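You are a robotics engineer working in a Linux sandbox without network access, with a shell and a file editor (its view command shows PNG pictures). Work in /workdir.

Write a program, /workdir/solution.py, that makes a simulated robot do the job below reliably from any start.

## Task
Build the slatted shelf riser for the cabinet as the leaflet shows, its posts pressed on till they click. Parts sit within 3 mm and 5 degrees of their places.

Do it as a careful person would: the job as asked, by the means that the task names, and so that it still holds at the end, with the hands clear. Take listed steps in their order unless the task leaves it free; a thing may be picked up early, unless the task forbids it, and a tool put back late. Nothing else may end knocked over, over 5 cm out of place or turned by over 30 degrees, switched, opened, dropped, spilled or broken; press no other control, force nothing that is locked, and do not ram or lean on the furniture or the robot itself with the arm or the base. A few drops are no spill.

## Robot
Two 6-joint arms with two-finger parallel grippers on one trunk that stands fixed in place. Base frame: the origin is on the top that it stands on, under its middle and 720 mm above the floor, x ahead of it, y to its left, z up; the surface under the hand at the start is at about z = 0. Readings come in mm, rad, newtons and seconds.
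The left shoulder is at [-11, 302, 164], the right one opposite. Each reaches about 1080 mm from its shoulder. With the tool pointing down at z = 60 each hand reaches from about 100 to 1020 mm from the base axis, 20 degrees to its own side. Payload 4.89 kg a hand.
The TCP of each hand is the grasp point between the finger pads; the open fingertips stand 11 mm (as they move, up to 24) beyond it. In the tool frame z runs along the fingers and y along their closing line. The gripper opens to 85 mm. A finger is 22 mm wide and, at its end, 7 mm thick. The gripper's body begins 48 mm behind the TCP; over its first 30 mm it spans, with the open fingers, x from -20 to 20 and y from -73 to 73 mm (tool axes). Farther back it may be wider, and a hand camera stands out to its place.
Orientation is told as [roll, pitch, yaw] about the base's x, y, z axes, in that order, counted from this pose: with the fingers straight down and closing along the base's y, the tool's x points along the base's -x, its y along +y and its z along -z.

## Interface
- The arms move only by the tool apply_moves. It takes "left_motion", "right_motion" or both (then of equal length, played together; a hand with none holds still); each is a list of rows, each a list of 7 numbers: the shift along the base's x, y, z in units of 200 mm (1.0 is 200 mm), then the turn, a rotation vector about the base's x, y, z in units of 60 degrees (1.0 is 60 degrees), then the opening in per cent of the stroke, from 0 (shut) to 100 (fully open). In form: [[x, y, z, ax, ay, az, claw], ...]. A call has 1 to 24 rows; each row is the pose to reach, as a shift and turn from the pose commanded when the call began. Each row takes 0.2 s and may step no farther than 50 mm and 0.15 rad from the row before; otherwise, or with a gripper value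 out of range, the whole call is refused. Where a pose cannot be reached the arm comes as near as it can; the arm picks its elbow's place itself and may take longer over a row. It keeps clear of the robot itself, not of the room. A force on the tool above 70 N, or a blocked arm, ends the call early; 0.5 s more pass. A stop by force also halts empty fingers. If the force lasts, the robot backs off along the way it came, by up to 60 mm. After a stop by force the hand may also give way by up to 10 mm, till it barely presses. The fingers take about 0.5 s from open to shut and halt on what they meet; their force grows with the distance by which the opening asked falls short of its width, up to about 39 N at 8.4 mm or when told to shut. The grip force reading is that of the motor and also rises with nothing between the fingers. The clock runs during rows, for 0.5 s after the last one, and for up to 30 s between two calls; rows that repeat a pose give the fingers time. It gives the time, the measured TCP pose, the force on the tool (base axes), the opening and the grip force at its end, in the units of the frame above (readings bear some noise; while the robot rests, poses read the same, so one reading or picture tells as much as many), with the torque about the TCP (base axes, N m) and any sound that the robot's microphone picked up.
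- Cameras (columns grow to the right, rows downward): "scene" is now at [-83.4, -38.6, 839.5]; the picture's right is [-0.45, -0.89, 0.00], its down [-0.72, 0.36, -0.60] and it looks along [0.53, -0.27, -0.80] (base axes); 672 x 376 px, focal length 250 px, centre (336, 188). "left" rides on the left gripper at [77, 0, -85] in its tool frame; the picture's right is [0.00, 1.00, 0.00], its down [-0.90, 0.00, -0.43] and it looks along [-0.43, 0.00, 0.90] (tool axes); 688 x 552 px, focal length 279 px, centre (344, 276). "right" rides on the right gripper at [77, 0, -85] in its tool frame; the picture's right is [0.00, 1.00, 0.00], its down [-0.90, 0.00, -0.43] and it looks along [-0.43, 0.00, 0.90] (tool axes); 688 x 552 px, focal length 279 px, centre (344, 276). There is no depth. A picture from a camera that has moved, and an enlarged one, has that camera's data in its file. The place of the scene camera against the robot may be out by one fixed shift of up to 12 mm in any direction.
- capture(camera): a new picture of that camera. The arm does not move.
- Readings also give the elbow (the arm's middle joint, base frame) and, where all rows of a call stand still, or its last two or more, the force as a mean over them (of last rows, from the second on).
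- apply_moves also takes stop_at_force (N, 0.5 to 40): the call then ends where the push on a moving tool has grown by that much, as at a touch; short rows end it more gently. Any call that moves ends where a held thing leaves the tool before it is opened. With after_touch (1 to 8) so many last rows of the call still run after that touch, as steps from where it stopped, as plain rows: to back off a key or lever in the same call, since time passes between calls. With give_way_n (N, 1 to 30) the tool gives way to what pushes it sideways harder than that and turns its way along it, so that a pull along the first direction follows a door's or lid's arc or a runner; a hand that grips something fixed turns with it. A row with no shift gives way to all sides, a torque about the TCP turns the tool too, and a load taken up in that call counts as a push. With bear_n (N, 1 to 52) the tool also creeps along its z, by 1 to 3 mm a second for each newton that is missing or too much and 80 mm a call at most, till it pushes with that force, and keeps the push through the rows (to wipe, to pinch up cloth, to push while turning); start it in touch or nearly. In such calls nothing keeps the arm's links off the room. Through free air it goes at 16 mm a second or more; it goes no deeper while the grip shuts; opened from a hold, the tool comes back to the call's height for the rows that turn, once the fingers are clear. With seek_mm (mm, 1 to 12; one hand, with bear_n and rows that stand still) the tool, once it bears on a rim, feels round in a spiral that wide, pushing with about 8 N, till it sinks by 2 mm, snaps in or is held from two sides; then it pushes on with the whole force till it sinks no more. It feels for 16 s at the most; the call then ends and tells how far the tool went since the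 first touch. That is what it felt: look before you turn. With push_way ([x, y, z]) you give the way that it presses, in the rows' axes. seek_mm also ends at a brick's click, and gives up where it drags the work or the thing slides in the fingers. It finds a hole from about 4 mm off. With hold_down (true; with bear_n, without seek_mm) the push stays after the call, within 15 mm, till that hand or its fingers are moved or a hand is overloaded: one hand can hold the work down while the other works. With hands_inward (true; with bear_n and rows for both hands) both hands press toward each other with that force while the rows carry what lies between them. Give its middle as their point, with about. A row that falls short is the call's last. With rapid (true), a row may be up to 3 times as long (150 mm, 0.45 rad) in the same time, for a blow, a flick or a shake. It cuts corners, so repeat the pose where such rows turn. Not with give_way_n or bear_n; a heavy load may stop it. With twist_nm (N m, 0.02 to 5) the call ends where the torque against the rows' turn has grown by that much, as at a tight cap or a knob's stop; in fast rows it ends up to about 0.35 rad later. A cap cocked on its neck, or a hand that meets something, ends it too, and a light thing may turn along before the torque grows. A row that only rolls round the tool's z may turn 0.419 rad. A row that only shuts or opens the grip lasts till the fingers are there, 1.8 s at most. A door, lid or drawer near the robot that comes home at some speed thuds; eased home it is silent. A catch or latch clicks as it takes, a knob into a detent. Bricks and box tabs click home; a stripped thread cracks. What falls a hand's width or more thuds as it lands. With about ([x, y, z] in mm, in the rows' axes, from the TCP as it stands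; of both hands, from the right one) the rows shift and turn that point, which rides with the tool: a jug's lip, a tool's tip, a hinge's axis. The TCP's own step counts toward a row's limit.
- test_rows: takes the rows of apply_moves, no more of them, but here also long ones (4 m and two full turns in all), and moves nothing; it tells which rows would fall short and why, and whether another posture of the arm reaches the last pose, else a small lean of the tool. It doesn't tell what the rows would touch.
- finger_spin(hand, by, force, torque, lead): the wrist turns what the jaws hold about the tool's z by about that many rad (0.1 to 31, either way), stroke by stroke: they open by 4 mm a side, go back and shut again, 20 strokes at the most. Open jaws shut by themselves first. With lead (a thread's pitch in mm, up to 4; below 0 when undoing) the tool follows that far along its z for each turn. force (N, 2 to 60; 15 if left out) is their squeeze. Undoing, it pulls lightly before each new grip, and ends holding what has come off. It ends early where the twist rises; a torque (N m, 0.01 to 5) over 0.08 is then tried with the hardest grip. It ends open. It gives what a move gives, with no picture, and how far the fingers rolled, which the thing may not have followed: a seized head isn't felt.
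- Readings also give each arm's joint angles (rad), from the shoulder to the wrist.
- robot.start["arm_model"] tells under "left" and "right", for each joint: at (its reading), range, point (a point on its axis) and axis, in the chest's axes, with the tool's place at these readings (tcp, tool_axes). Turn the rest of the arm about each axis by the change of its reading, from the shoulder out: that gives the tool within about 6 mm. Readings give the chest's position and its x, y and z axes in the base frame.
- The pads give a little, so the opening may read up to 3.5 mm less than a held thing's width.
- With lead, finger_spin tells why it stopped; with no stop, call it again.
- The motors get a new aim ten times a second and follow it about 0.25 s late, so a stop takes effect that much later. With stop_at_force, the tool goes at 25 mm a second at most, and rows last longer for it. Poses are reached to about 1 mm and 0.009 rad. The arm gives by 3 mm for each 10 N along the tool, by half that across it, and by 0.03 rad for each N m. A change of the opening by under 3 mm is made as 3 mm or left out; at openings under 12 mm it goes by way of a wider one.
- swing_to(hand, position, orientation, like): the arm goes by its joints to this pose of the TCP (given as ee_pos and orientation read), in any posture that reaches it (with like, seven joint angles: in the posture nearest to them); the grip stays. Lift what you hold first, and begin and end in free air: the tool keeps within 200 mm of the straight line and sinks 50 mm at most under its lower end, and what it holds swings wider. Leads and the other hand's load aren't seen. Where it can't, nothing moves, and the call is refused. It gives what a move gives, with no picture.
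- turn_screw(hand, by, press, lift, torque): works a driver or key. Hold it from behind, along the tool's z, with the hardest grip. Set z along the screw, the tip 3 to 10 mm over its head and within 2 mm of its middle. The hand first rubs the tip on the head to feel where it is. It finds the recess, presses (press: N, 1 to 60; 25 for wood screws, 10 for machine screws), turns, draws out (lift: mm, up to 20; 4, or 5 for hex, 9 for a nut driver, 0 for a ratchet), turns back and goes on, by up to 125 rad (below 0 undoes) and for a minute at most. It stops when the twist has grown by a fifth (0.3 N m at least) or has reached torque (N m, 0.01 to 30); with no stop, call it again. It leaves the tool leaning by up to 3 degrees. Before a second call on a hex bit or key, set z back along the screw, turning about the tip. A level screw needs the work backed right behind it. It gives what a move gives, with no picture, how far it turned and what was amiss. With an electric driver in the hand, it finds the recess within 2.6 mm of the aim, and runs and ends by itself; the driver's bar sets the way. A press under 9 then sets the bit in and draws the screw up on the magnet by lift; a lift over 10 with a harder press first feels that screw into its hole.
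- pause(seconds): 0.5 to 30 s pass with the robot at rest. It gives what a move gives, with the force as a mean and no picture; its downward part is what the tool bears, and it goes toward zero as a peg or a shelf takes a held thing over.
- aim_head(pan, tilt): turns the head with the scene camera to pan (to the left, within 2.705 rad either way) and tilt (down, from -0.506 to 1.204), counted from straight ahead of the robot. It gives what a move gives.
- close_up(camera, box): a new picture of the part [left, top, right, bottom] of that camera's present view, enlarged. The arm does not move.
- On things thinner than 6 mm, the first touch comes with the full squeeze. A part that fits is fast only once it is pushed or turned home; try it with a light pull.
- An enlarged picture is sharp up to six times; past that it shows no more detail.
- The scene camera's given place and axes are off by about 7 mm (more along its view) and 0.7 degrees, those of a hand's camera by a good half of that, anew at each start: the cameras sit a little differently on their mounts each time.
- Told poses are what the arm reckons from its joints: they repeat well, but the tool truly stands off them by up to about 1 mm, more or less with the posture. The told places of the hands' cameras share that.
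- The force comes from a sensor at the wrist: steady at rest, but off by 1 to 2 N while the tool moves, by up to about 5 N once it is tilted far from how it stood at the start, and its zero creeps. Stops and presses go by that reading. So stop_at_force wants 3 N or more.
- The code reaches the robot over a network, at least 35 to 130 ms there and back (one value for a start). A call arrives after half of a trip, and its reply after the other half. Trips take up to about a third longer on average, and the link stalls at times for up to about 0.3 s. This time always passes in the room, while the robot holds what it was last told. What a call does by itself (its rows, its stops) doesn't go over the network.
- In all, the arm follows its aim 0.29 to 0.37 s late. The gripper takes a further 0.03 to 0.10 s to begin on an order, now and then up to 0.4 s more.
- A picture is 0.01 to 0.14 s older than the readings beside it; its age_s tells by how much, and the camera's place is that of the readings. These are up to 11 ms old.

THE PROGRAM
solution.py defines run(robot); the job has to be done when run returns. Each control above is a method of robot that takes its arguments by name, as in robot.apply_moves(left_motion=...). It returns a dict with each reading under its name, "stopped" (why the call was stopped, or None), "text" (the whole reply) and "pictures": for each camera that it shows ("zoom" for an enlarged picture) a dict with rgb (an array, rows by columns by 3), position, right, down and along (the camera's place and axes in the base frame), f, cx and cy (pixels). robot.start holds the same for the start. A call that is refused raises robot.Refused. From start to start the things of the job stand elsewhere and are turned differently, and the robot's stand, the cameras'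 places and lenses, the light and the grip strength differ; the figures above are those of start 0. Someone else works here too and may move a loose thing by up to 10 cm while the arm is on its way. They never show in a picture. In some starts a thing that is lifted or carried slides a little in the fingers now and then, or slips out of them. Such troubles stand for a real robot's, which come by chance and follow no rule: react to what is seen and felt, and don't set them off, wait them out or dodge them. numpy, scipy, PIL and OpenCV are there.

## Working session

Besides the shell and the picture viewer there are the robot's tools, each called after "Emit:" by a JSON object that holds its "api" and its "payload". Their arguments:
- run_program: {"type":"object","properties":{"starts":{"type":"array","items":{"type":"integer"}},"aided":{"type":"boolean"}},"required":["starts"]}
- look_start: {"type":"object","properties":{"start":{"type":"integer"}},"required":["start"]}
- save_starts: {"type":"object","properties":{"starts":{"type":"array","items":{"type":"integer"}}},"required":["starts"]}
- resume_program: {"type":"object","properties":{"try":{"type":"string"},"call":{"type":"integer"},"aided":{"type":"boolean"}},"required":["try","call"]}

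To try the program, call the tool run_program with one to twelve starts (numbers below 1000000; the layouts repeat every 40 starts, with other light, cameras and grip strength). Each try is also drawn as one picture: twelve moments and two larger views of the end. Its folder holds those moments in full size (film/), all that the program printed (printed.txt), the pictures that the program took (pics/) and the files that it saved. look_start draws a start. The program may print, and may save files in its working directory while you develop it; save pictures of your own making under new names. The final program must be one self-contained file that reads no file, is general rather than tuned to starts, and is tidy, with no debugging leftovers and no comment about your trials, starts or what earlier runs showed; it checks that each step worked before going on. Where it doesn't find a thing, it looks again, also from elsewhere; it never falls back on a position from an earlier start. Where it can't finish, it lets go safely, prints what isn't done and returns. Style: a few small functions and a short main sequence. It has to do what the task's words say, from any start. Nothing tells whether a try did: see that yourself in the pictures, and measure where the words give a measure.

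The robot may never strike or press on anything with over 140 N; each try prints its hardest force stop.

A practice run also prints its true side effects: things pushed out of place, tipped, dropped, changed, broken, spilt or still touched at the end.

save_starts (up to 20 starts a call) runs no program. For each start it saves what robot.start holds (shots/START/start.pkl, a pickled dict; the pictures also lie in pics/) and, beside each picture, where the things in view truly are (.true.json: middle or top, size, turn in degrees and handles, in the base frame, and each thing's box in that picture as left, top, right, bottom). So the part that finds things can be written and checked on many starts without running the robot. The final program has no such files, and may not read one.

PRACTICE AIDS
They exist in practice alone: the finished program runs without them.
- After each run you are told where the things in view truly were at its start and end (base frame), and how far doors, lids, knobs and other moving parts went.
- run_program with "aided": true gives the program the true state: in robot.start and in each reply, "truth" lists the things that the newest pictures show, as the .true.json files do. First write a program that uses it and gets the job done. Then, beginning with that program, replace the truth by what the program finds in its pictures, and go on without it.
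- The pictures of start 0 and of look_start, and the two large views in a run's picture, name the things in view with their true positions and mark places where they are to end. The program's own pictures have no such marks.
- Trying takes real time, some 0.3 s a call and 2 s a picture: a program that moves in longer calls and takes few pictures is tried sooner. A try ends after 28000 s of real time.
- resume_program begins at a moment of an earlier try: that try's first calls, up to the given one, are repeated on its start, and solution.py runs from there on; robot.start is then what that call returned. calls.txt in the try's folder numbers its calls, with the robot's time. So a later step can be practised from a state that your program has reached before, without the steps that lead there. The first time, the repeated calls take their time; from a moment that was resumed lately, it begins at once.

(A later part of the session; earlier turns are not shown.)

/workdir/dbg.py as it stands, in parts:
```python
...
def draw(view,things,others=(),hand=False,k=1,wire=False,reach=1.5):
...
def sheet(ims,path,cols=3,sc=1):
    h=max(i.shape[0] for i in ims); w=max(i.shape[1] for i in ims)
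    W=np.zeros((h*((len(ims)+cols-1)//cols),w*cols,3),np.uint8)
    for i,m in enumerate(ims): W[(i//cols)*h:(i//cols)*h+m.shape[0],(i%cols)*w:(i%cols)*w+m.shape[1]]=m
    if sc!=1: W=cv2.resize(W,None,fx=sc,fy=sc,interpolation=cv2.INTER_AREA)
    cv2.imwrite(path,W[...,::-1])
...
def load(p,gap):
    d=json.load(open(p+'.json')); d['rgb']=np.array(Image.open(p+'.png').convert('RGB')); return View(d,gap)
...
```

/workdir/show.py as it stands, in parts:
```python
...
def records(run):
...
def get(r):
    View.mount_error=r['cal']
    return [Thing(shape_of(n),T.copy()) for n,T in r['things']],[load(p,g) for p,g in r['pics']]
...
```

View /workdir/runs/015_start16/film.png

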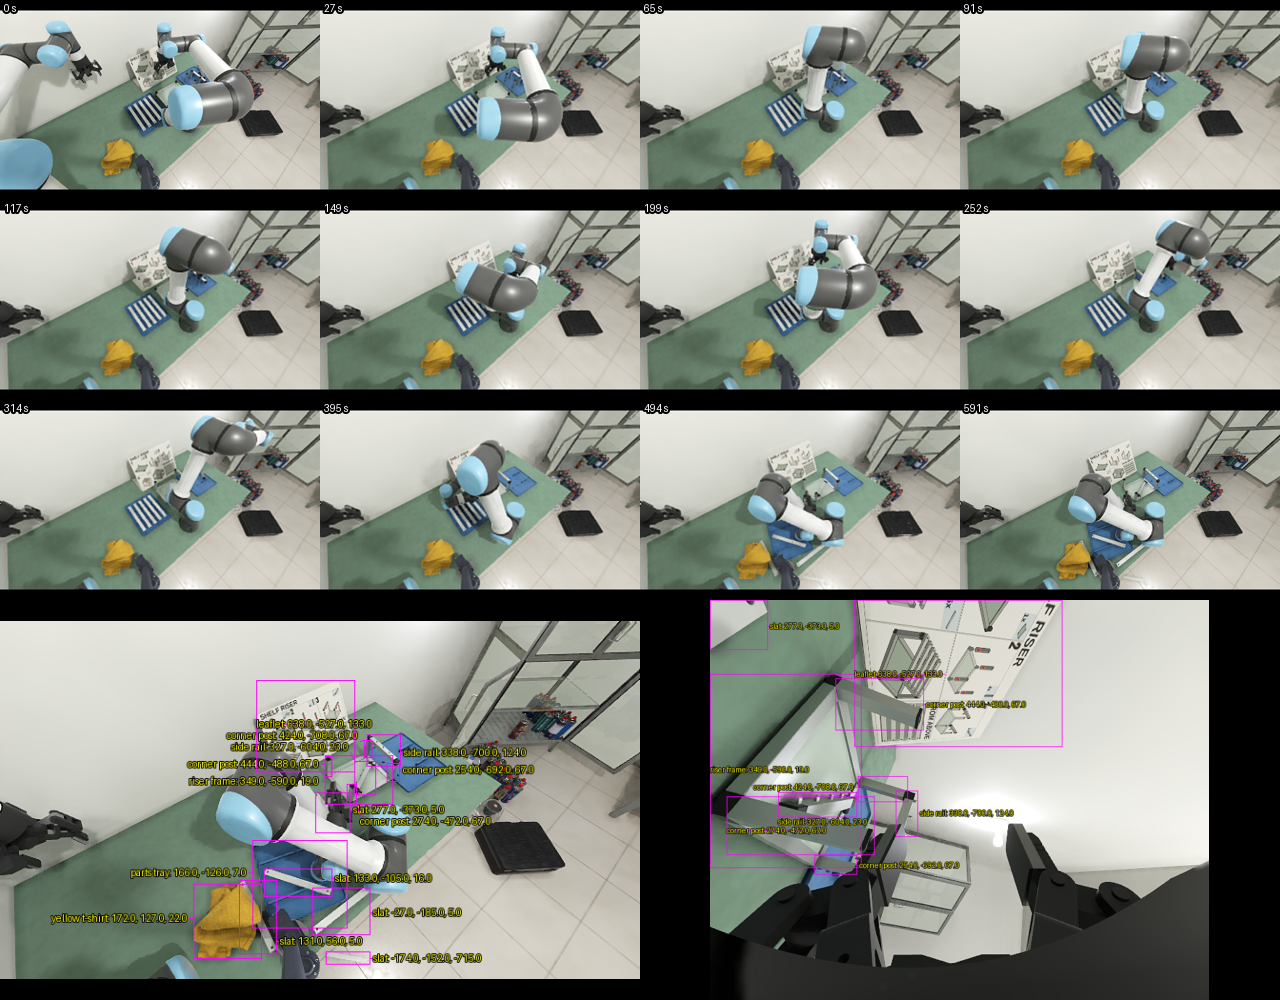

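```bash
cd /workdir && sed -n 159,319p runs/015_start16/log.txt | cut -c1-260
```

```text
===== rail [379.11 -407.67 125.68]
  r t=233.7/835 to [387.9 -849.9 245. 0. 0. 0.] e [-0.6 -0.8 0.1 0. -0.1 0.1] F [-0.5 0.4 0.2] gap 26.9 
  r t=236.0/842 to [387.9 -949.9 245. 0. 0. 0.] e [0.3 0.2 0.3 0. -0.1 0.1] F [-0.5 0.5 0.5] gap 26.9 
loose rail[363,-900,23,148,3,57](0.74,5.9)
plan rail 3 1.3 grip [-54. 24. 0. 165. 0. 90.] 34 pick [401. -939. 45. -41. -15. 34.] put [326. -382. 126. 163. 0. 90.]
  r t=248.2/930 to [371.7 -954.5 89.3 -40.6 -15.2 34.3] e [0. -0.2 -0.4 0.2 0.1 -0.1] F [0.1 0.9 1.9] gap 33.9 
take 0.71 [(63, 63), (33, 46)] [-0.9 0.1 0.28 -0.42 -0.08 0.07]
  r t=251.5/940 to [401.7 -939.2 45.5 -40.7 -15.1 34.7] e [0.4 0.8 -0.5 0.2 0. -0.1] F [-0.3 0.2 2.4] gap 33.9 {'stop_at_force': 6} 
  r t=253.0/947 to [402.2 -938.4 45. -40.8 -14.9 34.9] e [-0.1 -0.1 0.2 -0. 0. 0.1] F [-0.4 0.4 2.5] gap 19.3 
  r t=254.6/954 to [402.1 -938.5 65.2 -40.7 -14.9 34.9] e [0.1 0.1 1.1 -0.1 -0.1 -0.1] F [-0.1 0.8 1.1] gap 19.3 
  r t=264.2/994 to [326.4 -382.8 156.7 162.8 0. 90.] e [-0.3 -0.2 -0.9 0.1 -0.1 0.1] F [-3.1 2.8 1.9] gap 19.3 
in hand 0.61 [(35, 41), (17, 28)] [0.06 -0.45 0.44 0.07 -1.22 -0.18]
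in hand 0.74 [(35, 42), (23, 31)] [-2.03 -0.41 2. 0.04 -0.12 -0.18]
frame near 0.75 [-0.01 -0.03 -0.13] [0.8 -0.26 0.25] -0.06
  r t=266.0/1004 to [329.8 -381.6 145.3 162.8 0.2 90.] e [0.6 -0.6 0.5 0.2 0. 0.1] F [-3.2 2.6 1.5] gap 19.3 
  r t=267.1/1009 to [329.8 -381.6 145.3 162.8 0.2 90.] e [-0.2 0.1 0.3 0.2 0. 0.1] F [-3.6 3. 1.7] gap 19.3 
lined up 1 [0.39 0.22]
  r t=268.5/1015 to [329.6 -381.5 123.3 162.9 0.1 89.9] e [0. 0.1 18.1 -0. -0. -0.] F [-2.8 2.8 3.1] gap 19.3 {'stop_at_force': 6} {'stopped': 'touch'}
lowered [0.49 15.12]
  r t=270.0/1022 to [329.8 -381.6 157.3 162.8 0.2 90.] e [-0.3 -0.1 -0.2 -0.4 0. 0.1] F [-3.3 2.7 1.5] gap 19.3 
in hand 0.79 [(35, 43), (25, 31)] [-0.16 -0.04 0.25 0.04 -0.05 -0.]
in hand 0.74 [(34, 43), (23, 31)] [-0.35 -0.01 0.61 0.04 -0.23 -0.03]
frame near 0.76 [-0.01 0. -0.03] [0.36 -0.15 0.06] 0.01
  r t=271.8/1032 to [330.4 -381.5 145.4 162.8 0.2 90.1] e [0.3 -0.4 0.7 0. -0.2 0.1] F [-3.2 3. 2.] gap 19.3 
lined up 0 [0.54 1.2]
  r t=273.2/1038 to [330.7 -381.9 122.9 162.9 0.4 90.] e [-0.1 0.3 18.3 0. 0.1 -0.] F [-2.5 3. 4.] gap 19.3 {'stop_at_force': 6} {'stopped': 'touch'}
lowered [0.26 15.02]
  r t=274.8/1045 to [330.4 -381.5 157.4 162.8 0.2 90.1] e [0.2 -0.4 -0.1 0. -0.2 0.1] F [-3.3 3. 1.5] gap 19.3 
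in hand 0.79 [(35, 43), (25, 31)] [-0.03 -0.01 -0.01 0.03 0.05 -0.01]
in hand 0.74 [(36, 44), (24, 32)] [-1.74 0.01 1.47 0.01 0.4 -0.01]
frame near 0.76 [-0. 0. 0.01] [-0.25 0.24 0.08] 0.1
  r t=276.5/1055 to [331.5 -381.3 145.5 162.8 0.2 90.1] e [-0.3 0.4 -0.2 0.4 0.2 -0.4] F [-3. 3. 2.] gap 19.3 
  r t=277.6/1059 to [331.5 -381.3 145.5 162.8 0.2 90.1] e [0.4 0.1 0.6 -0.3 0.2 0.1] F [-2.8 2.8 1.8] gap 19.3 
lined up 1 [0.48 0.8]
  r t=279.0/1066 to [331.9 -381.2 123.3 162.9 0.1 90.4] e [0.2 0.1 17.7 -0. -0.1 -0.] F [-2.4 3.1 3.1] gap 19.3 {'stop_at_force': 6} {'stopped': 'touch'}
lowered [1.97 14.67]
  r t=280.6/1072 to [330.2 -381.3 157.5 162.8 0.2 90.1] e [-0.7 0. -0.2 -0.3 0.2 0.1] F [-3. 3.2 1.2] gap 19.3 
in hand 0.76 [(35, 43), (24, 31)] [-0.08 0.04 0.21 0.03 -0.12 -0.01]
in hand 0.71 [(35, 44), (23, 32)] [-1.71 0.04 1.45 0.01 0.39 0.01]
frame near 0.79 [0.01 -0. 0.01] [0.25 -0.08 -0.06] 0.03
  r t=282.3/1082 to [329.2 -381.2 145.4 162.9 0.2 90.1] e [0.3 -0.2 0. 0.2 -0. -0.] F [-3.5 3.3 2.] gap 19.3 
lined up 0 [0.31 -0.08]
  r t=283.7/1089 to [329.5 -381.4 123.5 162.9 0.2 89.9] e [-0.1 0. 17.5 -0.1 0.1 -0.] F [-2.6 3.1 3.5] gap 19.3 {'stop_at_force': 6} {'stopped': 'touch'}
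lowered [1.17 14.61]
  r t=285.3/1096 to [330.5 -381.2 157.4 162.9 0.2 90.1] e [0.6 0.1 -0.1 0.2 -0. -0.] F [-3.3 2.7 1.4] gap 18.8 
in hand 0.79 [(35, 43), (25, 31)] [0.04 0.01 0.08 0.04 -0.13 -0.01]
in hand 0.79 [(35, 43), (25, 31)] [0.01 0. 0.03 0.04 -0.04 -0.01]
frame near 0.73 [-0. 0. 0.02] [-0.02 -0.02 -0.] 0.03
  r t=287.0/1105 to [330.5 -379.9 145.4 163.1 0.2 90.2] e [-1.2 -0.2 0.2 -0.1 -0.3 -0.2] F [-2.6 2.7 2.1] gap 18.8 
  r t=288.1/1109 to [330.5 -379.9 145.4 163.1 0.2 90.2] e [0.3 -0. 0.2 0.2 0.2 -0.2] F [-3.1 2.9 1.5] gap 18.8 
lined up 1 [0.36 0.22]
  r t=289.5/1116 to [330.8 -379.9 123.4 162.9 0. 90.] e [0. 0. 17.6 -0. -0.1 -0.] F [-2.6 3.5 3.] gap 18.8 {'stop_at_force': 6} {'stopped': 'touch'}
lowered [1.46 14.57]
  r t=291.0/1123 to [330.5 -381.2 157.4 163.1 0.2 90.2] e [0.3 -0. -0.3 -0.4 0.1 0.3] F [-3.1 3.2 1.4] gap 18.8 
in hand 0.8 [(35, 43), (27, 32)] [-0.41 0.03 0.44 0.04 0.01 -0.03]
in hand 0.8 [(35, 43), (26, 32)] [-0.48 0.03 0.45 0.05 0.12 -0.03]
frame near 0.79 [-0. -0. -0.02] [0.02 -0.1 0.07] 0.11
  r t=292.7/1133 to [331.1 -382.2 145.4 163. 0.3 90.2] e [0.1 -0.4 0.4 0.1 -0.2 -0.1] F [-2.7 3. 1.8] gap 18.8 
lined up 0 [0.66 0.77]
  r t=294.2/1139 to [331.1 -382.6 123.1 162.9 0.4 90.1] e [0.2 0. 18. 0. 0.1 0.] F [-2.8 3.2 3.7] gap 18.8 {'stop_at_force': 6} {'stopped': 'touch'}
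lowered [1.95 14.69]
  r t=295.7/1145 to [331.1 -380.9 157.4 163. 0.3 90.2] e [-0.2 0.2 0.1 -0.1 0.2 -0.1] F [-2.6 2.7 1.5] gap 18.8 
FAILED the rail does not go onto its seat
  r t=306.7/1175 to [398.5 -937.8 76.8 -40.7 -14.6 34.9] e [0.1 0.1 -0.6 -0. 0.2 -0.] F [-0.2 0.8 1.2] gap 18.8 
  r t=309.4/1188 to [398.5 -937.7 42.2 -40.7 -14.5 34.8] e [0.9 -0.1 2. 0.1 0.1 -0.1] F [0.5 0.8 3.1] gap 18.8 {'stop_at_force': 5} {'stopped': 'touch'}
  r t=311.0/1192 to [399.4 -937.8 44.2 -40.8 -14.3 34.8] e [0. 0. 0. -0. -0. -0.] F [-0.2 0.8 1.9] gap 29.1 
  r t=314.1/1197 to [370.5 -954.3 233.8 -40.8 -14.3 34.8] e [-0.4 0.1 -0. -0. -0. -0.] F [0.1 1.2 1.9] gap 29.1 
  r t=317.3/1203 to [340. -850. 320. 0. 8. 0.] e [0.8 -0.2 0.1 0.3 -0.1 -0.2] F [-0.4 0.4 0.] gap 84.8 
  r t=320.1/1208 to [340. -640. 320. 0. 8. 0.] e [-0.9 0.3 -0.6 -0.3 0.2 0.3] F [-0.6 0.3 0.4] gap 84.8 
  r t=323.1/1214 to [340. -430. 320. 0. 8. 0.] e [-0.3 -0.1 0.5 0. 0. -0.2] F [-0.3 0.2 -0.1] gap 84.8 
  r t=326.1/1223 to [340. -200. 320. 0. 8. 0.] e [-0.1 0. -0.6 0. 0.1 -0.1] F [-0.2 -0.5 0.2] gap 84.8 
frame 0.77 [374.95 -518.18 -0.37 87.77 -0.02 0.02]
fixed [array([523., -497., 0.]), array([324., -224., 0.]), array([326., -782., 0.])] [[40. 220. 141.]]
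loose slat[327,-129,19,-1,0,4](0.84,0.0) slat[326,-175,19,-1,0,3](0.86,0.0) slat[322,-316,19,-1,0,3](0.72,0.0) slat[323,-269,19,-1,0,3](0.8,0.0) slat[324,-222,19,-1,0,3](0.79,0.0) rail[361,-899,23,147,3,61](0.63,2.7)
===== rail [379.3 -407.8 125.66]
  r t=338.4/1257 to [385.5 -849. 245. 0. 0. 0.] e [-0.1 0.1 -0.2 -0.2 0.1 0.1] F [-0.1 1. 0.5] gap 84.8 
  r t=340.8/1264 to [385.5 -949. 245. 0. 0. 0.] e [0.2 0.4 0.4 0.3 -0. -0.3] F [-0.7 0.5 0.5] gap 84.8 
loose rail[361,-899,24,147,3,59](0.72,5.8)
plan rail 3 4.2 grip [-54. 24. 0. 165. 0. 90.] 34 pick [398. -938. 46. -41. -15. 32.] put [327. -382. 126. 163. -0. 90.]
  r t=354.7/1359 to [369.8 -951.7 91.2 -40.8 -15.4 32.1] e [-0.1 0. -0.3 -0. -0.1 0.2] F [-0.2 1.1 2.9] gap 33.9 
take 0.78 [(62, 63), (36, 46)] [-0.91 0. 0.31 -0.36 0.13 0.2]
  r t=358.0/1369 to [399.3 -937.9 46.4 -40.7 -15.3 32.5] e [0.6 -0.4 0.1 -0.4 0. -0.] F [0.1 1.2 2.3] gap 33.9 {'stop_at_force': 6} 
  r t=359.5/1373 to [400. -938.3 46.5 -40.6 -15.5 32.2] e [0. -0.1 0.1 0.3 0.4 0.] F [-0.3 0.7 2.6] gap 19.3 
  r t=361.1/1378 to [400. -938.4 66.6 -40.6 -15. 32.2] e [0. -0.1 -0.4 -0. -0. 0.] F [0. 1.1 0.9] gap 19.3 
  r t=370.7/1412 to [325.8 -381.9 156.7 162.8 -0. 90.] e [-0.1 0.3 0.1 -0.2 -0.1 -0.6] F [-3.3 3.4 2.4] gap 19.3 
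in hand 0.71 [(35, 41), (20, 28)] [-0.01 -0.3 0.87 0.06 -1.52 -0.09]
in hand 0.7 [(34, 42), (21, 30)] [-1.44 -0.34 2.28 0.09 -1.13 -0.09]
frame near 0.78 [-0.03 -0.05 -0.06] [0.92 0.18 0.25] -0.07
  r t=372.5/1420 to [327. -380.9 145.2 164.2 0.1 90.1] e [-0.3 -0.5 0.6 -0.1 0. 0.] F [-3. 3. 2.4] gap 19.3 
lined up 0 [0.64 0.59]
  r t=374.1/1426 to [326.7 -381.4 123.1 164.3 0.1 90.1] e [0.3 0.2 17.1 -0.1 -0.1 -0.2] F [-4.6 1.5 3.9] gap 19.3 {'stop_at_force': 6} {'stopped': 'touch'}
lowered [0.74 14.31]
  r t=375.6/1432 to [327. -380.9 157.2 164.2 0.1 90.1] e [0.2 0.4 0.2 0.1 0.1 0.6] F [-3.1 3. 1.8] gap 19.3 
in hand 0.66 [(33, 41), (19, 29)] [0.15 -0.11 0.16 0.06 -0.24 -0.03]
in hand 0.68 [(34, 42), (19, 28)] [-1.8 -0.07 1.87 0.07 0.45 -0.04]
frame near 0.76 [-0. -0. -0.01] [-0.05 -0.1 0.16] 0.09
  r t=377.3/1439 to [326.8 -380.8 145.4 164.5 0.1 90.1] e [-0.2 -0.5 -0.2 0.2 0.1 -0.1] F [-3.2 2.9 2.3] gap 19.3 
  r t=378.4/1443 to [326.8 -380.8 145.4 164.5 0.1 90.1] e [0.5 0.1 0.4 0.2 0.1 -0.1] F [-3. 3.3 2.2] gap 19.3 
lined up 1 [0.48 0.38]
  r t=379.9/1449 to [327.4 -380.7 123.4 164.3 0. 90.] e [-0.6 -0.1 17.3 -0. -0.2 -0.2] F [-3.5 3.4 3.5] gap 19.3 {'stop_at_force': 6} {'stopped': 'touch'}
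lowered [0.76 14.36]
  r t=381.4/1454 to [326.8 -380.8 157.4 164.5 0.1 90.1] e [-0.1 0.2 -0. -0.2 0.1 0.2] F [-3.3 3.5 1.8] gap 19.3 
in hand 0.69 [(32, 41), (20, 29)] [-0.05 -0.02 0.06 0.06 -0.02 -0.02]
in hand 0.62 [(35, 42), (18, 29)] [-0.05 -0. 0.27 0.06 -0.37 -0.08]
frame near 0.76 [0. 0. 0.03] [-0.01 -0.16 -0.01] 0.08
  r t=383.2/1462 to [328.2 -380.9 145.5 164.5 0.2 90.2] e [0.3 -0.5 -0.1 -0.1 0.2 -0.3] F [-3. 3.2 2.1] gap 19.3 
  r t=384.3/1466 to [328.2 -380.9 145.5 164.5 0.2 90.2] e [0.9 0.8 0.2 0.3 -0. 0.3] F [-3.3 3.3 2.1] gap 19.3 
  r t=385.5/1470 to [328.2 -380.9 145.5 164.5 0.2 90.2] e [-0.3 0.3 -0.2 -0.4 -0. -0.2] F [-3. 3.2 1.9] gap 19.3 
lined up 2 [0.62 0.1]
  r t=386.9/1475 to [327.9 -380.6 123.2 164.3 0.3 90.5] e [-0.5 -0.5 17.8 -0. 0. 0.] F [-2.9 3.4 3.2] gap 19.3 {'stop_at_force': 6} {'stopped': 'touch'}
lowered [1.05 14.8]
  r t=388.4/1481 to [326.9 -380.9 157.5 164.5 0.2 90.2] e [0.2 -0.1 -0.5 -0.2 -0.1 0.3] F [-2.9 3.2 1.8] gap 19.3 
in hand 0.66 [(33, 41), (19, 29)] [0.16 0.01 -0.08 0.04 -0.05 -0.05]
in hand 0.56 [(34, 42), (16, 29)] [0.3 -0. -0.18 0.04 -0.24 -0.06]
frame near 0.78 [-0. -0. -0.] [-0.03 0.05 -0.05] 0.03
  r t=390.1/1489 to [325.4 -380.9 145.4 164.6 0.2 90.2] e [-0.2 0.3 0.5 0.3 -0.2 -0.2] F [-2.9 2.9 1.8] gap 19.3 
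lined up 0 [0.6 0.73]
  r t=391.7/1497 to [325.1 -380.6 123.2 164.3 0.3 89.9] e [-0.2 -0.4 15.6 0. -0.4 0.] F [-3. 3.1 1.8] gap 19.3 {'stop_at_force': 6} {'stopped': 'touch'}
lowered [1.72 13.5]
  r t=393.2/1503 to [326.7 -380.9 157.4 164.6 0.2 90.2] e [0.4 -0.3 0.1 0.1 0.6 -0.2] F [-2.7 2.7 1.4] gap 19.3 
in hand 0.65 [(36, 42), (18, 28)] [-0.4 0.25 0.59 0.04 -0.32 0.12]
in hand 0.65 [(34, 42), (18, 28)] [-0.95 0.25 0.94 0.05 0.1 0.16]
frame near 0.77 [0. -0.01 -0.02] [-0.01 -0.02 -0.] 0.03
  r t=395.2/1514 to [327.2 -379.1 145.1 164.9 0.1 90.3] e [-0.2 -0.1 0. 0.1 -0. -0.1] F [-3.2 3.2 2.1] gap 19.3 
lined up 0 [0.36 0.09]
  r t=396.7/1521 to [327. -379.3 123.1 164.8 0.1 90.2] e [-0.3 0.1 17.2 -0. -0. 0.] F [-3.4 3.2 3.5] gap 19.3 {'stop_at_force': 6} {'stopped': 'touch'}
lowered [1.44 14.19]
  r t=398.2/1527 to [327.2 -380.4 157.1 164.9 0.1 90.3] e [-0.1 0.1 0.1 0.1 -0. -0.1] F [-2.7 3.2 1.4] gap 19.3 
in hand 0.61 [(34, 42), (17, 28)] [-0.51 -0.1 0.06 0.07 0.77 0.02]
in hand 0.61 [(33, 42), (20, 33)] [-2.17 -0.09 1.32 0.06 1.62 0.04]
frame near 0.75 [0. 0.01 0.01] [0.01 -0.09 -0.07] -0.04
  r t=400.0/1535 to [327.7 -381.9 145.2 164.1 0.1 90.3] e [0.1 0.4 -0.1 -0.2 0.3 0.2] F [-2.7 3.2 2.1] gap 19.3 
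lined up 0 [0.72 0.2]
  r t=401.4/1541 to [327.8 -381.5 122.9 164.3 -0.2 90.6] e [0.1 -0.2 17.8 -0. -0.2 -0.1] F [-2.7 3.4 3.6] gap 19.3 {'stop_at_force': 6} {'stopped': 'touch'}
lowered [1.28 14.72]
  r t=402.9/1546 to [327.7 -380.6 157.2 164.1 0.1 90.3] e [0.3 -0.5 -0.2 0.2 0. 0.2] F [-3. 3.2 2.] gap 19.3 
FAILED the rail does not go onto its seat
  r t=406.0/1556 to [398.7 -938.3 77.9 -39.9 -14.1 32.6] e [-15.6 505.9 167.8 -27.5 -58.8 -110.9] F [-3. 4.1 2.3] gap 19.3 {'right hand out of reach, appro': "row 1 (row 1: the arm would meet the robot's body; short by 30.0 mm and 0.105 rad)"}
  r t=408.7/1562 to [383.1 -432.4 211.7 -179.3 -19.7 89.1] e [0.2 0.1 -0.6 0. -0. -0.] F [-2.8 3.6 3.1] gap 19.3 {'stop_at_force': 5} 
  r t=410.2/1568 to [383.3 -432.3 211.1 -179.3 -19.7 89.1] e [0. 0. -0.2 -0. 0.1 0.] F [-2.4 3.8 3.2] gap 29.1 
  r t=411.9/1572 to [382.9 -377.3 211.7 -179.3 -19.8 89.1] e [-0.1 -0.1 0.3 -0. -0. -0.] F [-2.7 2.7 2.1] gap 29.7 
FAILED there is no place to look from
  r t=415.5/1587 to [382.8 -377.4 212. -179.3 -19.8 89.1] e [-26. -78.8 -61.7 -11.3 16.6 0.3] F [-142.1 -97.8 -50.5] gap 38.4 {'stopped': 'stopped in row 1 (right hand): the force on the tool passed its limit at 549 N (the readings are from after th', 'hardest
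  r t=416.9/1591 to [354.9 -402.1 180.3 174.6 -36. 102.6] e [30.9 -13.5 -32.3 2.9 -8. -10.3] F [-3.4 3.7 2.9] gap 78.1 {'stopped': 'stopped in row 4 (right hand): the force on the tool passed its limit at 177 N (the readings are from after th', 'hardest press 
FAILED there is no place to look from
  r t=419.3/1607 to [385.7 -415.6 148. 166.9 -28.6 97.7] e [-12. -96.1 -41.2 2.1 19.3 8.3] F [-245.2 -278.1 -344.7] gap 0.0 {'stopped': 'stopped in row 2 (right hand): the force on the tool passed its limit at 794 N (the readings are from after th', 'hardest p
  r t=423.2/1661 to [372.7 -457. 184.2 174.4 -48. 99.] e [-110.2 80. -11.4 4.8 -2.3 48.5] F [8.1 -164.2 102.3] gap 38.1 {'stopped': 'stopped in row 1 (right hand): the arm was blocked (forearm on something outside); the commanded pose is now t', 'right hand ou
FAILED there is no place to look from
  r t=451.5/1755 to [262.4 -377. 172.8 -133.3 -44.2 93.8] e [-1. -0.5 -0.1 20.3 -17.3 1.2] F [-262.2 -612.1 259.8] gap 71.7 {'stopped': 'stopped in row 1 (right hand): the force on the tool passed its limit at 716 N (the readings are from after th', 'hardest p
  r t=459.9/1787 to [219.8 -341.6 187.5 -131.6 -17.6 92.8] e [41.6 -35.8 -14.8 0.3 -0.3 0.1] F [-205.3 -615.2 217.4] gap 68.3 {'stopped': 'stopped in row 1 (right hand): the force on the tool passed its limit at 716 N (the readings are from after th', 'right h
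FAILED there is no place to look from
  r t=493.8/1932 to [261.4 -377.4 172.7 -131.5 -17.2 92.8] e [0. 0.4 0. -2.4 2.1 -0.1] F [-288.6 -578.3 273.] gap 60.8 {'stopped': 'stopped in row 1 (right hand): the force on the tool passed its limit at 702 N (the readings are from after th', 'hardest press 
  r t=507.6/1993 to [219.7 -341.2 187.5 -131.6 -20.3 92.8] e [41.8 -35.7 -14.7 -0. -0. 0.1] F [-284.6 -583.1 272.5] gap 60.5 {'stopped': 'stopped in row 1 (right hand): the force on the tool passed its limit at 705 N (the readings are from after th', 'right ha
FAILED there is no place to look from
  r t=536.6/2108 to [261.5 -376.9 172.7 -131.5 -20.3 92.8] e [0. 0.3 0. -0. 0. -0.] F [-279.6 -588.9 276.] gap 59.9 {'stopped': 'stopped in row 1 (right hand): the force on the tool passed its limit at 708 N (the readings are from after th', 'hardest press of 
  r t=542.7/2132 to [219.8 -340.9 187.5 -131.5 -20.4 92.8] e [41.8 -35.6 -14.7 -0. -0. 0.1] F [-278.7 -589.1 276.8] gap 59.9 {'stopped': 'stopped in row 1 (right hand): the force on the tool passed its limit at 709 N (the readings are from after th', 'right ha
FAILED there is no place to look from
  r t=569.6/2249 to [261.5 -376.5 172.7 -131.4 -20.4 92.8] e [0. 0.5 0.2 -0.2 0.2 0.] F [-276.3 -591.1 279.6] gap 59.6 {'stopped': 'stopped in row 1 (right hand): the force on the tool passed its limit at 710 N (the readings are from after th', 'hardest press 
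  r t=576.8/2273 to [219.7 -340.4 187.5 -131.4 -20.6 92.8] e [41.8 -35.5 -14.5 -0. 0. 0.1] F [-275.6 -591.6 280.6] gap 59.6 {'stopped': 'stopped in row 1 (right hand): the force on the tool passed its limit at 711 N (the readings are from after th', 'right han
  r t=582.3/2293 to [261.5 -375.9 172.9 -131.3 -20.7 92.8] e [0. 0. 0. -0. 0. -0.] F [-275.1 -591.9 281.1] gap 59.6 {'stopped': 'stopped in row 1 (right hand): the force on the tool passed its limit at 711 N (the readings are from after th', 'hardest press of 
  r t=589.4/2322 to [219.7 -340.4 187.5 -131.3 -20.7 92.8] e [41.9 -35.5 -14.6 -0.1 0.1 -0.] F [-275.1 -592.1 282.] gap 59.6 {'stopped': 'stopped in row 1 (right hand): the force on the tool passed its limit at 712 N (the readings are from after th', 'right ha
```

```bash
cd /workdir && python3 show.py 015_start16 | tail -90 | cut -c1-150 | head -60; cat show.py
```

```text
0:frame(005) 1:frame(019) 2:frame(005) 3:loose(005) 4:frame(048) 5:take(055) 6:hand(062) 7:hand(062) 8:near(062) 9:take(078) 10:hand(084) 11:hand(084)
import sys
from dbg import *
from parts import *
def records(run):
    R=pickle.load(open(f'runs/{run}/records.pkl','rb'))
    pics=[p[:-5] for p in sorted(glob.glob(f'runs/{run}/pics/*.json')) if 'right' in p or 'zoom' in p]
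    meta=[json.load(open(p+'.json')) for p in pics]
    last=0
    for r in R:
        r['pics']=[]
        for pos,f,gap in r['views']:
            c=[i for i,m in enumerate(meta) if norm(np.array(m['position'])-pos)<0.06 and abs(m['f']-f)<1]
            r['pics'].append((pics[min(c,key=lambda i:abs(i-last))],gap)); last=pics.index(r['pics'][-1][0])
    return R
def shape_of(n):
    if isinstance(n,str): return dict(post=POST,rail=RAIL,slat=SLAT)[n]
    return FRAME if n==len(FRAME.boxes) else frame_with(SEATS[:4])
def get(r):
    View.mount_error=r['cal']
    return [Thing(shape_of(n),T.copy()) for n,T in r['things']],[load(p,g) for p,g in r['pics']]
if __name__=='__main__':
    R=records(sys.argv[1])
    if len(sys.argv)==2:
        print(' '.join(f"{i}:{r['tag']}({r['pics'][0][0].split('/')[-1][:3]})" for i,r in enumerate(R)))
    else:
        ims=[]
        for i in sys.argv[2:]:
            th,vs=get(R[int(i)])
            ims+=[draw(v,th) for v in vs[:4]]
        sheet(ims,'/tmp/o.png',2)
```

```bash
cd /workdir && python3 - <<'E'
import pickle,pprint
s=pickle.load(open('shots/16/start.pkl','rb'))
pprint.pprint(s['arm_model']['right'])
print({k:v for k,v in s.items() if k.startswith('right') or k.startswith('chest')})
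print(s.keys())
E
grep -n "" runs/015_start16/calls.txt | tail -150 | head -30 | cut -c1-200
```

```text
{'at': [-0.48276, -0.37821, 0.0, 2.10399, 1.72473, 1.57097, -0.48311],
 'axis': [[0.0, 0.0, 1.0],
          [0.4642, 0.8857, 0.0],
          [0.0, 0.0, 0.0],
          [0.4642, 0.8857, 0.0],
          [-0.4642, -0.8857, 0.0],
          [-0.8857, 0.4642, 0.0011],
          [-0.001, 0.0004, -1.0]],
 'point': [[60.0, -420.0, 0.0],
           [124.1, -297.8, 0.0],
           [124.1, -297.8, 0.0],
           [-75.8, -340.9, 395.0],
           [267.3, -520.7, 334.5],
           [326.2, -408.2, 334.5],
           [414.7, -454.6, 234.4]],
 'range': [[-2.96706, 2.96706],
           [-1.65806, 1.95477],
           [0.0, 0.0],
           [0.03491, 2.86234],
           [-1.15192, 4.76475],
           [-2.96706, 2.96706],
           [-3.05433, 3.05433]],
 'slides': [False, False, False, False, False, False, False],
 'tcp': [414.6, -454.6, 92.4],
 'tool_axes': [[-1.0, -0.0003, 0.001],
               [-0.0003, 1.0, 0.0004],
               [-0.001, 0.0004, -1.0]]}
{'right_ee_pos': [414.7, -454.6, 256.2], 'right_orientation': [0.0, 0.001, 0.0], 'right_contact_force': [0.0, 0.0, 0.0], 'right_wrist_torque': [0.0, 0.0, 0.0], 'right_finger_gap': 85.1, 'right_finger_force': 0.0, 'right_joint angles': [-0.483, -0.379, 0.0, 2.103, 1.724, 1.571, -0.483], 'right_elbow': [-75.9, -340.9, 558.8], 'chest position': [-0.1, -0.1, 163.9], 'chest axes': [[1.0, 0.0, 0.0], [0.0, 1.0, 0.0], [0.0, 0.0, 1.0]]}
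dict_keys(['stopped', 'text', 'time_s', 'left_ee_pos', 'left_orientation', 'left_contact_force', 'left_wrist_torque', 'left_finger_gap', 'left_finger_force', 'left_joint angles', 'left_elbow', 'right_ee_pos', 'right_orientation', 'right_contact_force', 'right_wrist_torque', 'right_finger_gap', 'right_finger_force', 'right_joint angles', 'right_elbow', 'chest position', 'chest axes', 'head pan, tilt', 'pictures', 'arm_model'])
238:238 309.4 s apply_moves
239:239 311.0 s apply_moves
240:240 314.1 s apply_moves
241:241 314.2 s test_rows
242:242 317.3 s apply_moves
243:243 317.4 s capture
244:244 317.6 s test_rows
245:245 320.1 s apply_moves
246:246 320.2 s capture
247:247 320.3 s test_rows
248:248 323.1 s apply_moves
249:249 323.2 s capture
250:250 323.3 s test_rows
251:251 326.1 s apply_moves
252:252 326.2 s capture
253:253 333.1 s test_rows
254:254 338.4 s apply_moves
255:255 338.5 s capture
256:256 338.6 s test_rows
257:257 340.8 s apply_moves
258:258 340.9 s capture
259:259 341.5 s test_rows
260:260 341.7 s test_rows
261:261 341.8 s test_rows
262:262 342.0 s test_rows
263:263 342.2 s test_rows
264:264 342.3 s test_rows
265:265 342.5 s test_rows
266:266 342.7 s test_rows
267:267 342.9 s test_rows
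```

```bash
cd /workdir && python3 show.py 015_start16; cat dbg.py
```

```text
0:frame(005) 1:frame(019) 2:frame(005) 3:loose(005) 4:frame(048) 5:take(055) 6:hand(062) 7:hand(062) 8:near(062) 9:take(078) 10:hand(084) 11:hand(084) 12:near(084) 13:take(099) 14:hand(105) 15:hand(105) 16:near(105) 17:take(120) 18:hand(126) 19:hand(126) 20:near(126) 21:frame(141) 22:check(141) 23:check(141) 24:check(141) 25:check(141) 26:loose(148) 27:take(154) 28:hand(160) 29:hand(160) 30:near(160) 31:hand(168) 32:hand(168) 33:near(168) 34:loose(174) 35:take(225) 36:hand(232) 37:hand(232) 38:near(232) 39:hand(239) 40:hand(239) 41:near(239) 42:hand(244) 43:hand(244) 44:near(244) 45:hand(251) 46:hand(251) 47:near(251) 48:hand(256) 49:hand(256) 50:near(256) 51:hand(262) 52:hand(262) 53:near(262) 54:frame(276) 55:loose(276) 56:loose(289) 57:take(341) 58:hand(347) 59:hand(347) 60:near(347) 61:hand(353) 62:hand(353) 63:near(353) 64:hand(359) 65:hand(359) 66:near(359) 67:hand(366) 68:hand(366) 69:near(366) 70:hand(371) 71:hand(371) 72:near(371) 73:hand(377) 74:hand(377) 75:near(377)
from vis import *
import vis
def draw(view,things,others=(),hand=False,k=1,wire=False,reach=1.5):
    im=np.ascontiguousarray(np.clip(view.rgb,0,255).astype(np.uint8)); im=cv2.resize(im,None,fx=k,fy=k,interpolation=cv2.INTER_CUBIC)
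    P=lambda p:tuple(int(round(x*16)) for x in (np.clip(p,-3000,3000)+0.5)*k-0.5)
    for t in list(things)+([view.hand] if hand else []):
        if wire or t is view.hand:
            for c in t.shape.corners:
                px,d=view.project(apply(t.T,c))
                for a,b in itertools.combinations(range(8),2):
                    if a^b in (1,2,4) and min(d[a],d[b])>5: cv2.line(im,P(px[a]),P(px[b]),(255,255,0) if t is view.hand else (255,0,0),1,cv2.LINE_AA,4)
            continue
        ch,li=expected_edges(view,t,[o for o in list(things)+list(others) if o is not t])
        if not len(ch): continue
        px,_=view.project(apply(t.T,t.shape.points[ch]))
        pts,n,tg=match_edges(view,t,ch,li,reach)
        for p in tg: cv2.circle(im,P(p),24,(0,255,0),-1,cv2.LINE_AA,4)
        for p in px: cv2.circle(im,P(p),20,(255,0,0),-1,cv2.LINE_AA,4)
    return im
def sheet(ims,path,cols=3,sc=1):
    h=max(i.shape[0] for i in ims); w=max(i.shape[1] for i in ims)
    W=np.zeros((h*((len(ims)+cols-1)//cols),w*cols,3),np.uint8)
    for i,m in enumerate(ims): W[(i//cols)*h:(i//cols)*h+m.shape[0],(i%cols)*w:(i%cols)*w+m.shape[1]]=m
    if sc!=1: W=cv2.resize(W,None,fx=sc,fy=sc,interpolation=cv2.INTER_AREA)
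    cv2.imwrite(path,W[...,::-1])
np.set_printoptions(precision=2,suppress=True,linewidth=150)
import json,pickle,glob
from PIL import Image
def load(p,gap):
    d=json.load(open(p+'.json')); d['rgb']=np.array(Image.open(p+'.png').convert('RGB')); return View(d,gap)
def brief(T):
    return np.r_[T[:3, 3], Rotation.from_matrix(T[:3, :3]).as_euler("ZYX", degrees=True)]
```

```bash
cd /workdir && python3 - <<'E'
from show import *
R=records('015_start16')
ims=[]
th,vs=get(R[39]); th2,_=get(R[41])
ims+=[draw(v,th+th2) for v in vs]
ims+=[np.clip(v.rgb,0,255).astype(np.uint8) for v in vs]
sheet(ims,'/tmp/o.png',2)
E
```

```text
(no output)
```

View /tmp/o.png

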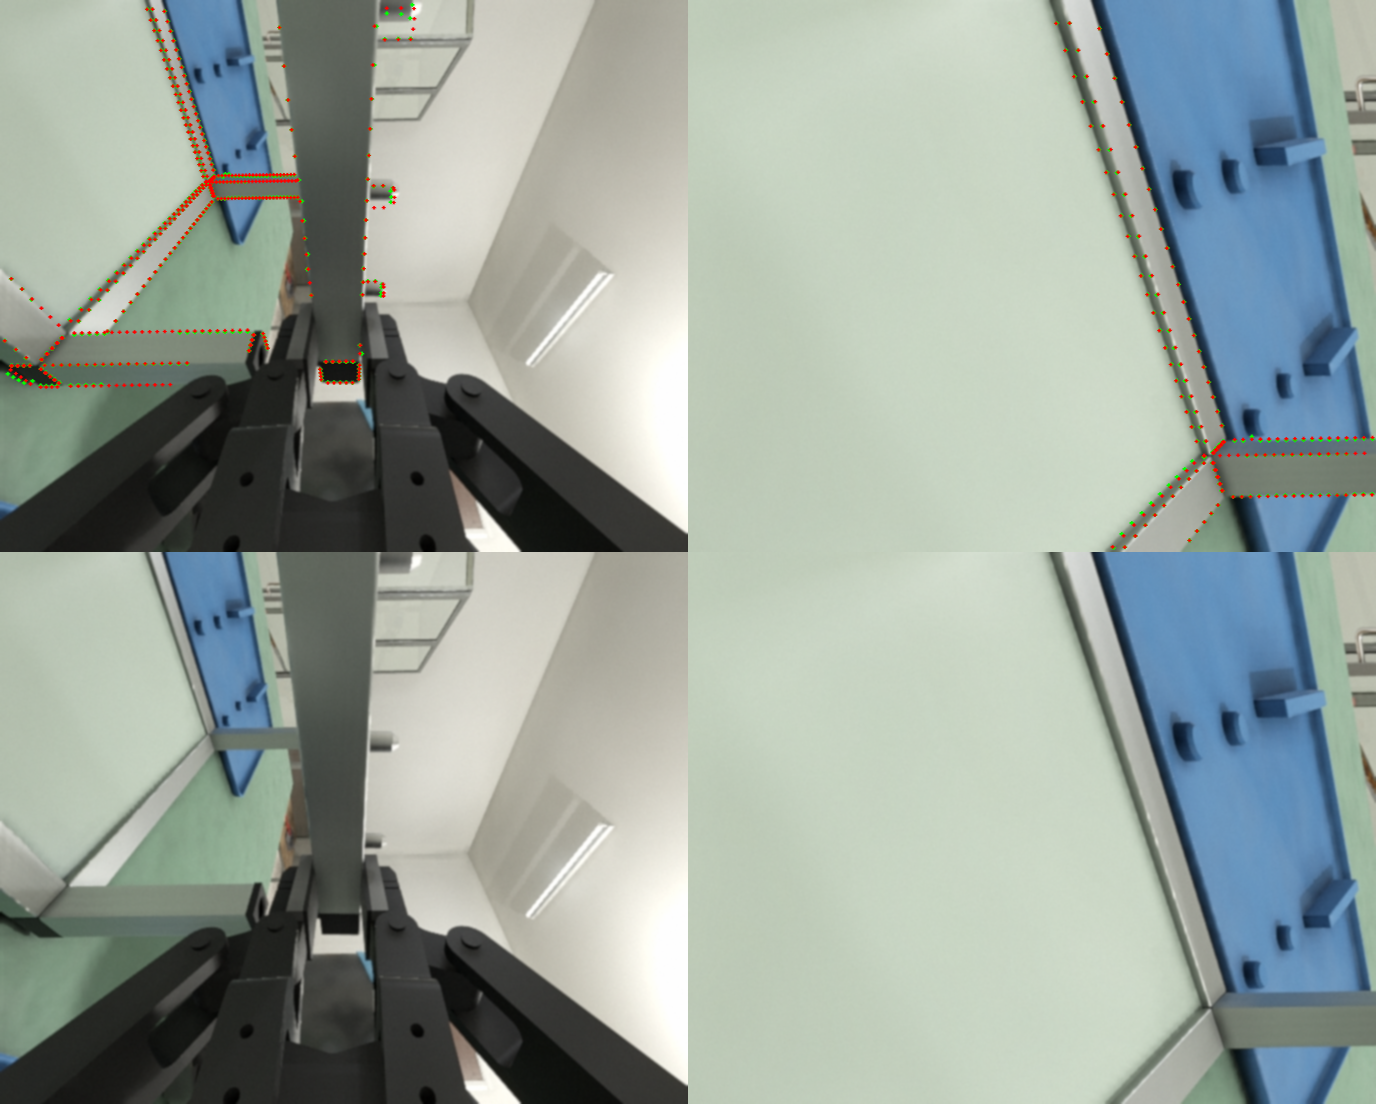

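```bash
cd /workdir && python3 - <<'E'
from show import *
R=records('015_start16')
th,vs=get(R[39])
a=draw(vs[0],th,k=3)[0:1200,750:1350]
b=np.array(Image.open(R[39]['pics'][0][0]+'.png').convert('RGB')); b=cv2.resize(b,None,fx=3,fy=3,interpolation=cv2.INTER_CUBIC)[0:1200,750:1350]
sheet([a,b],'/tmp/o.png',2)
E
```

```text
(no output)
```

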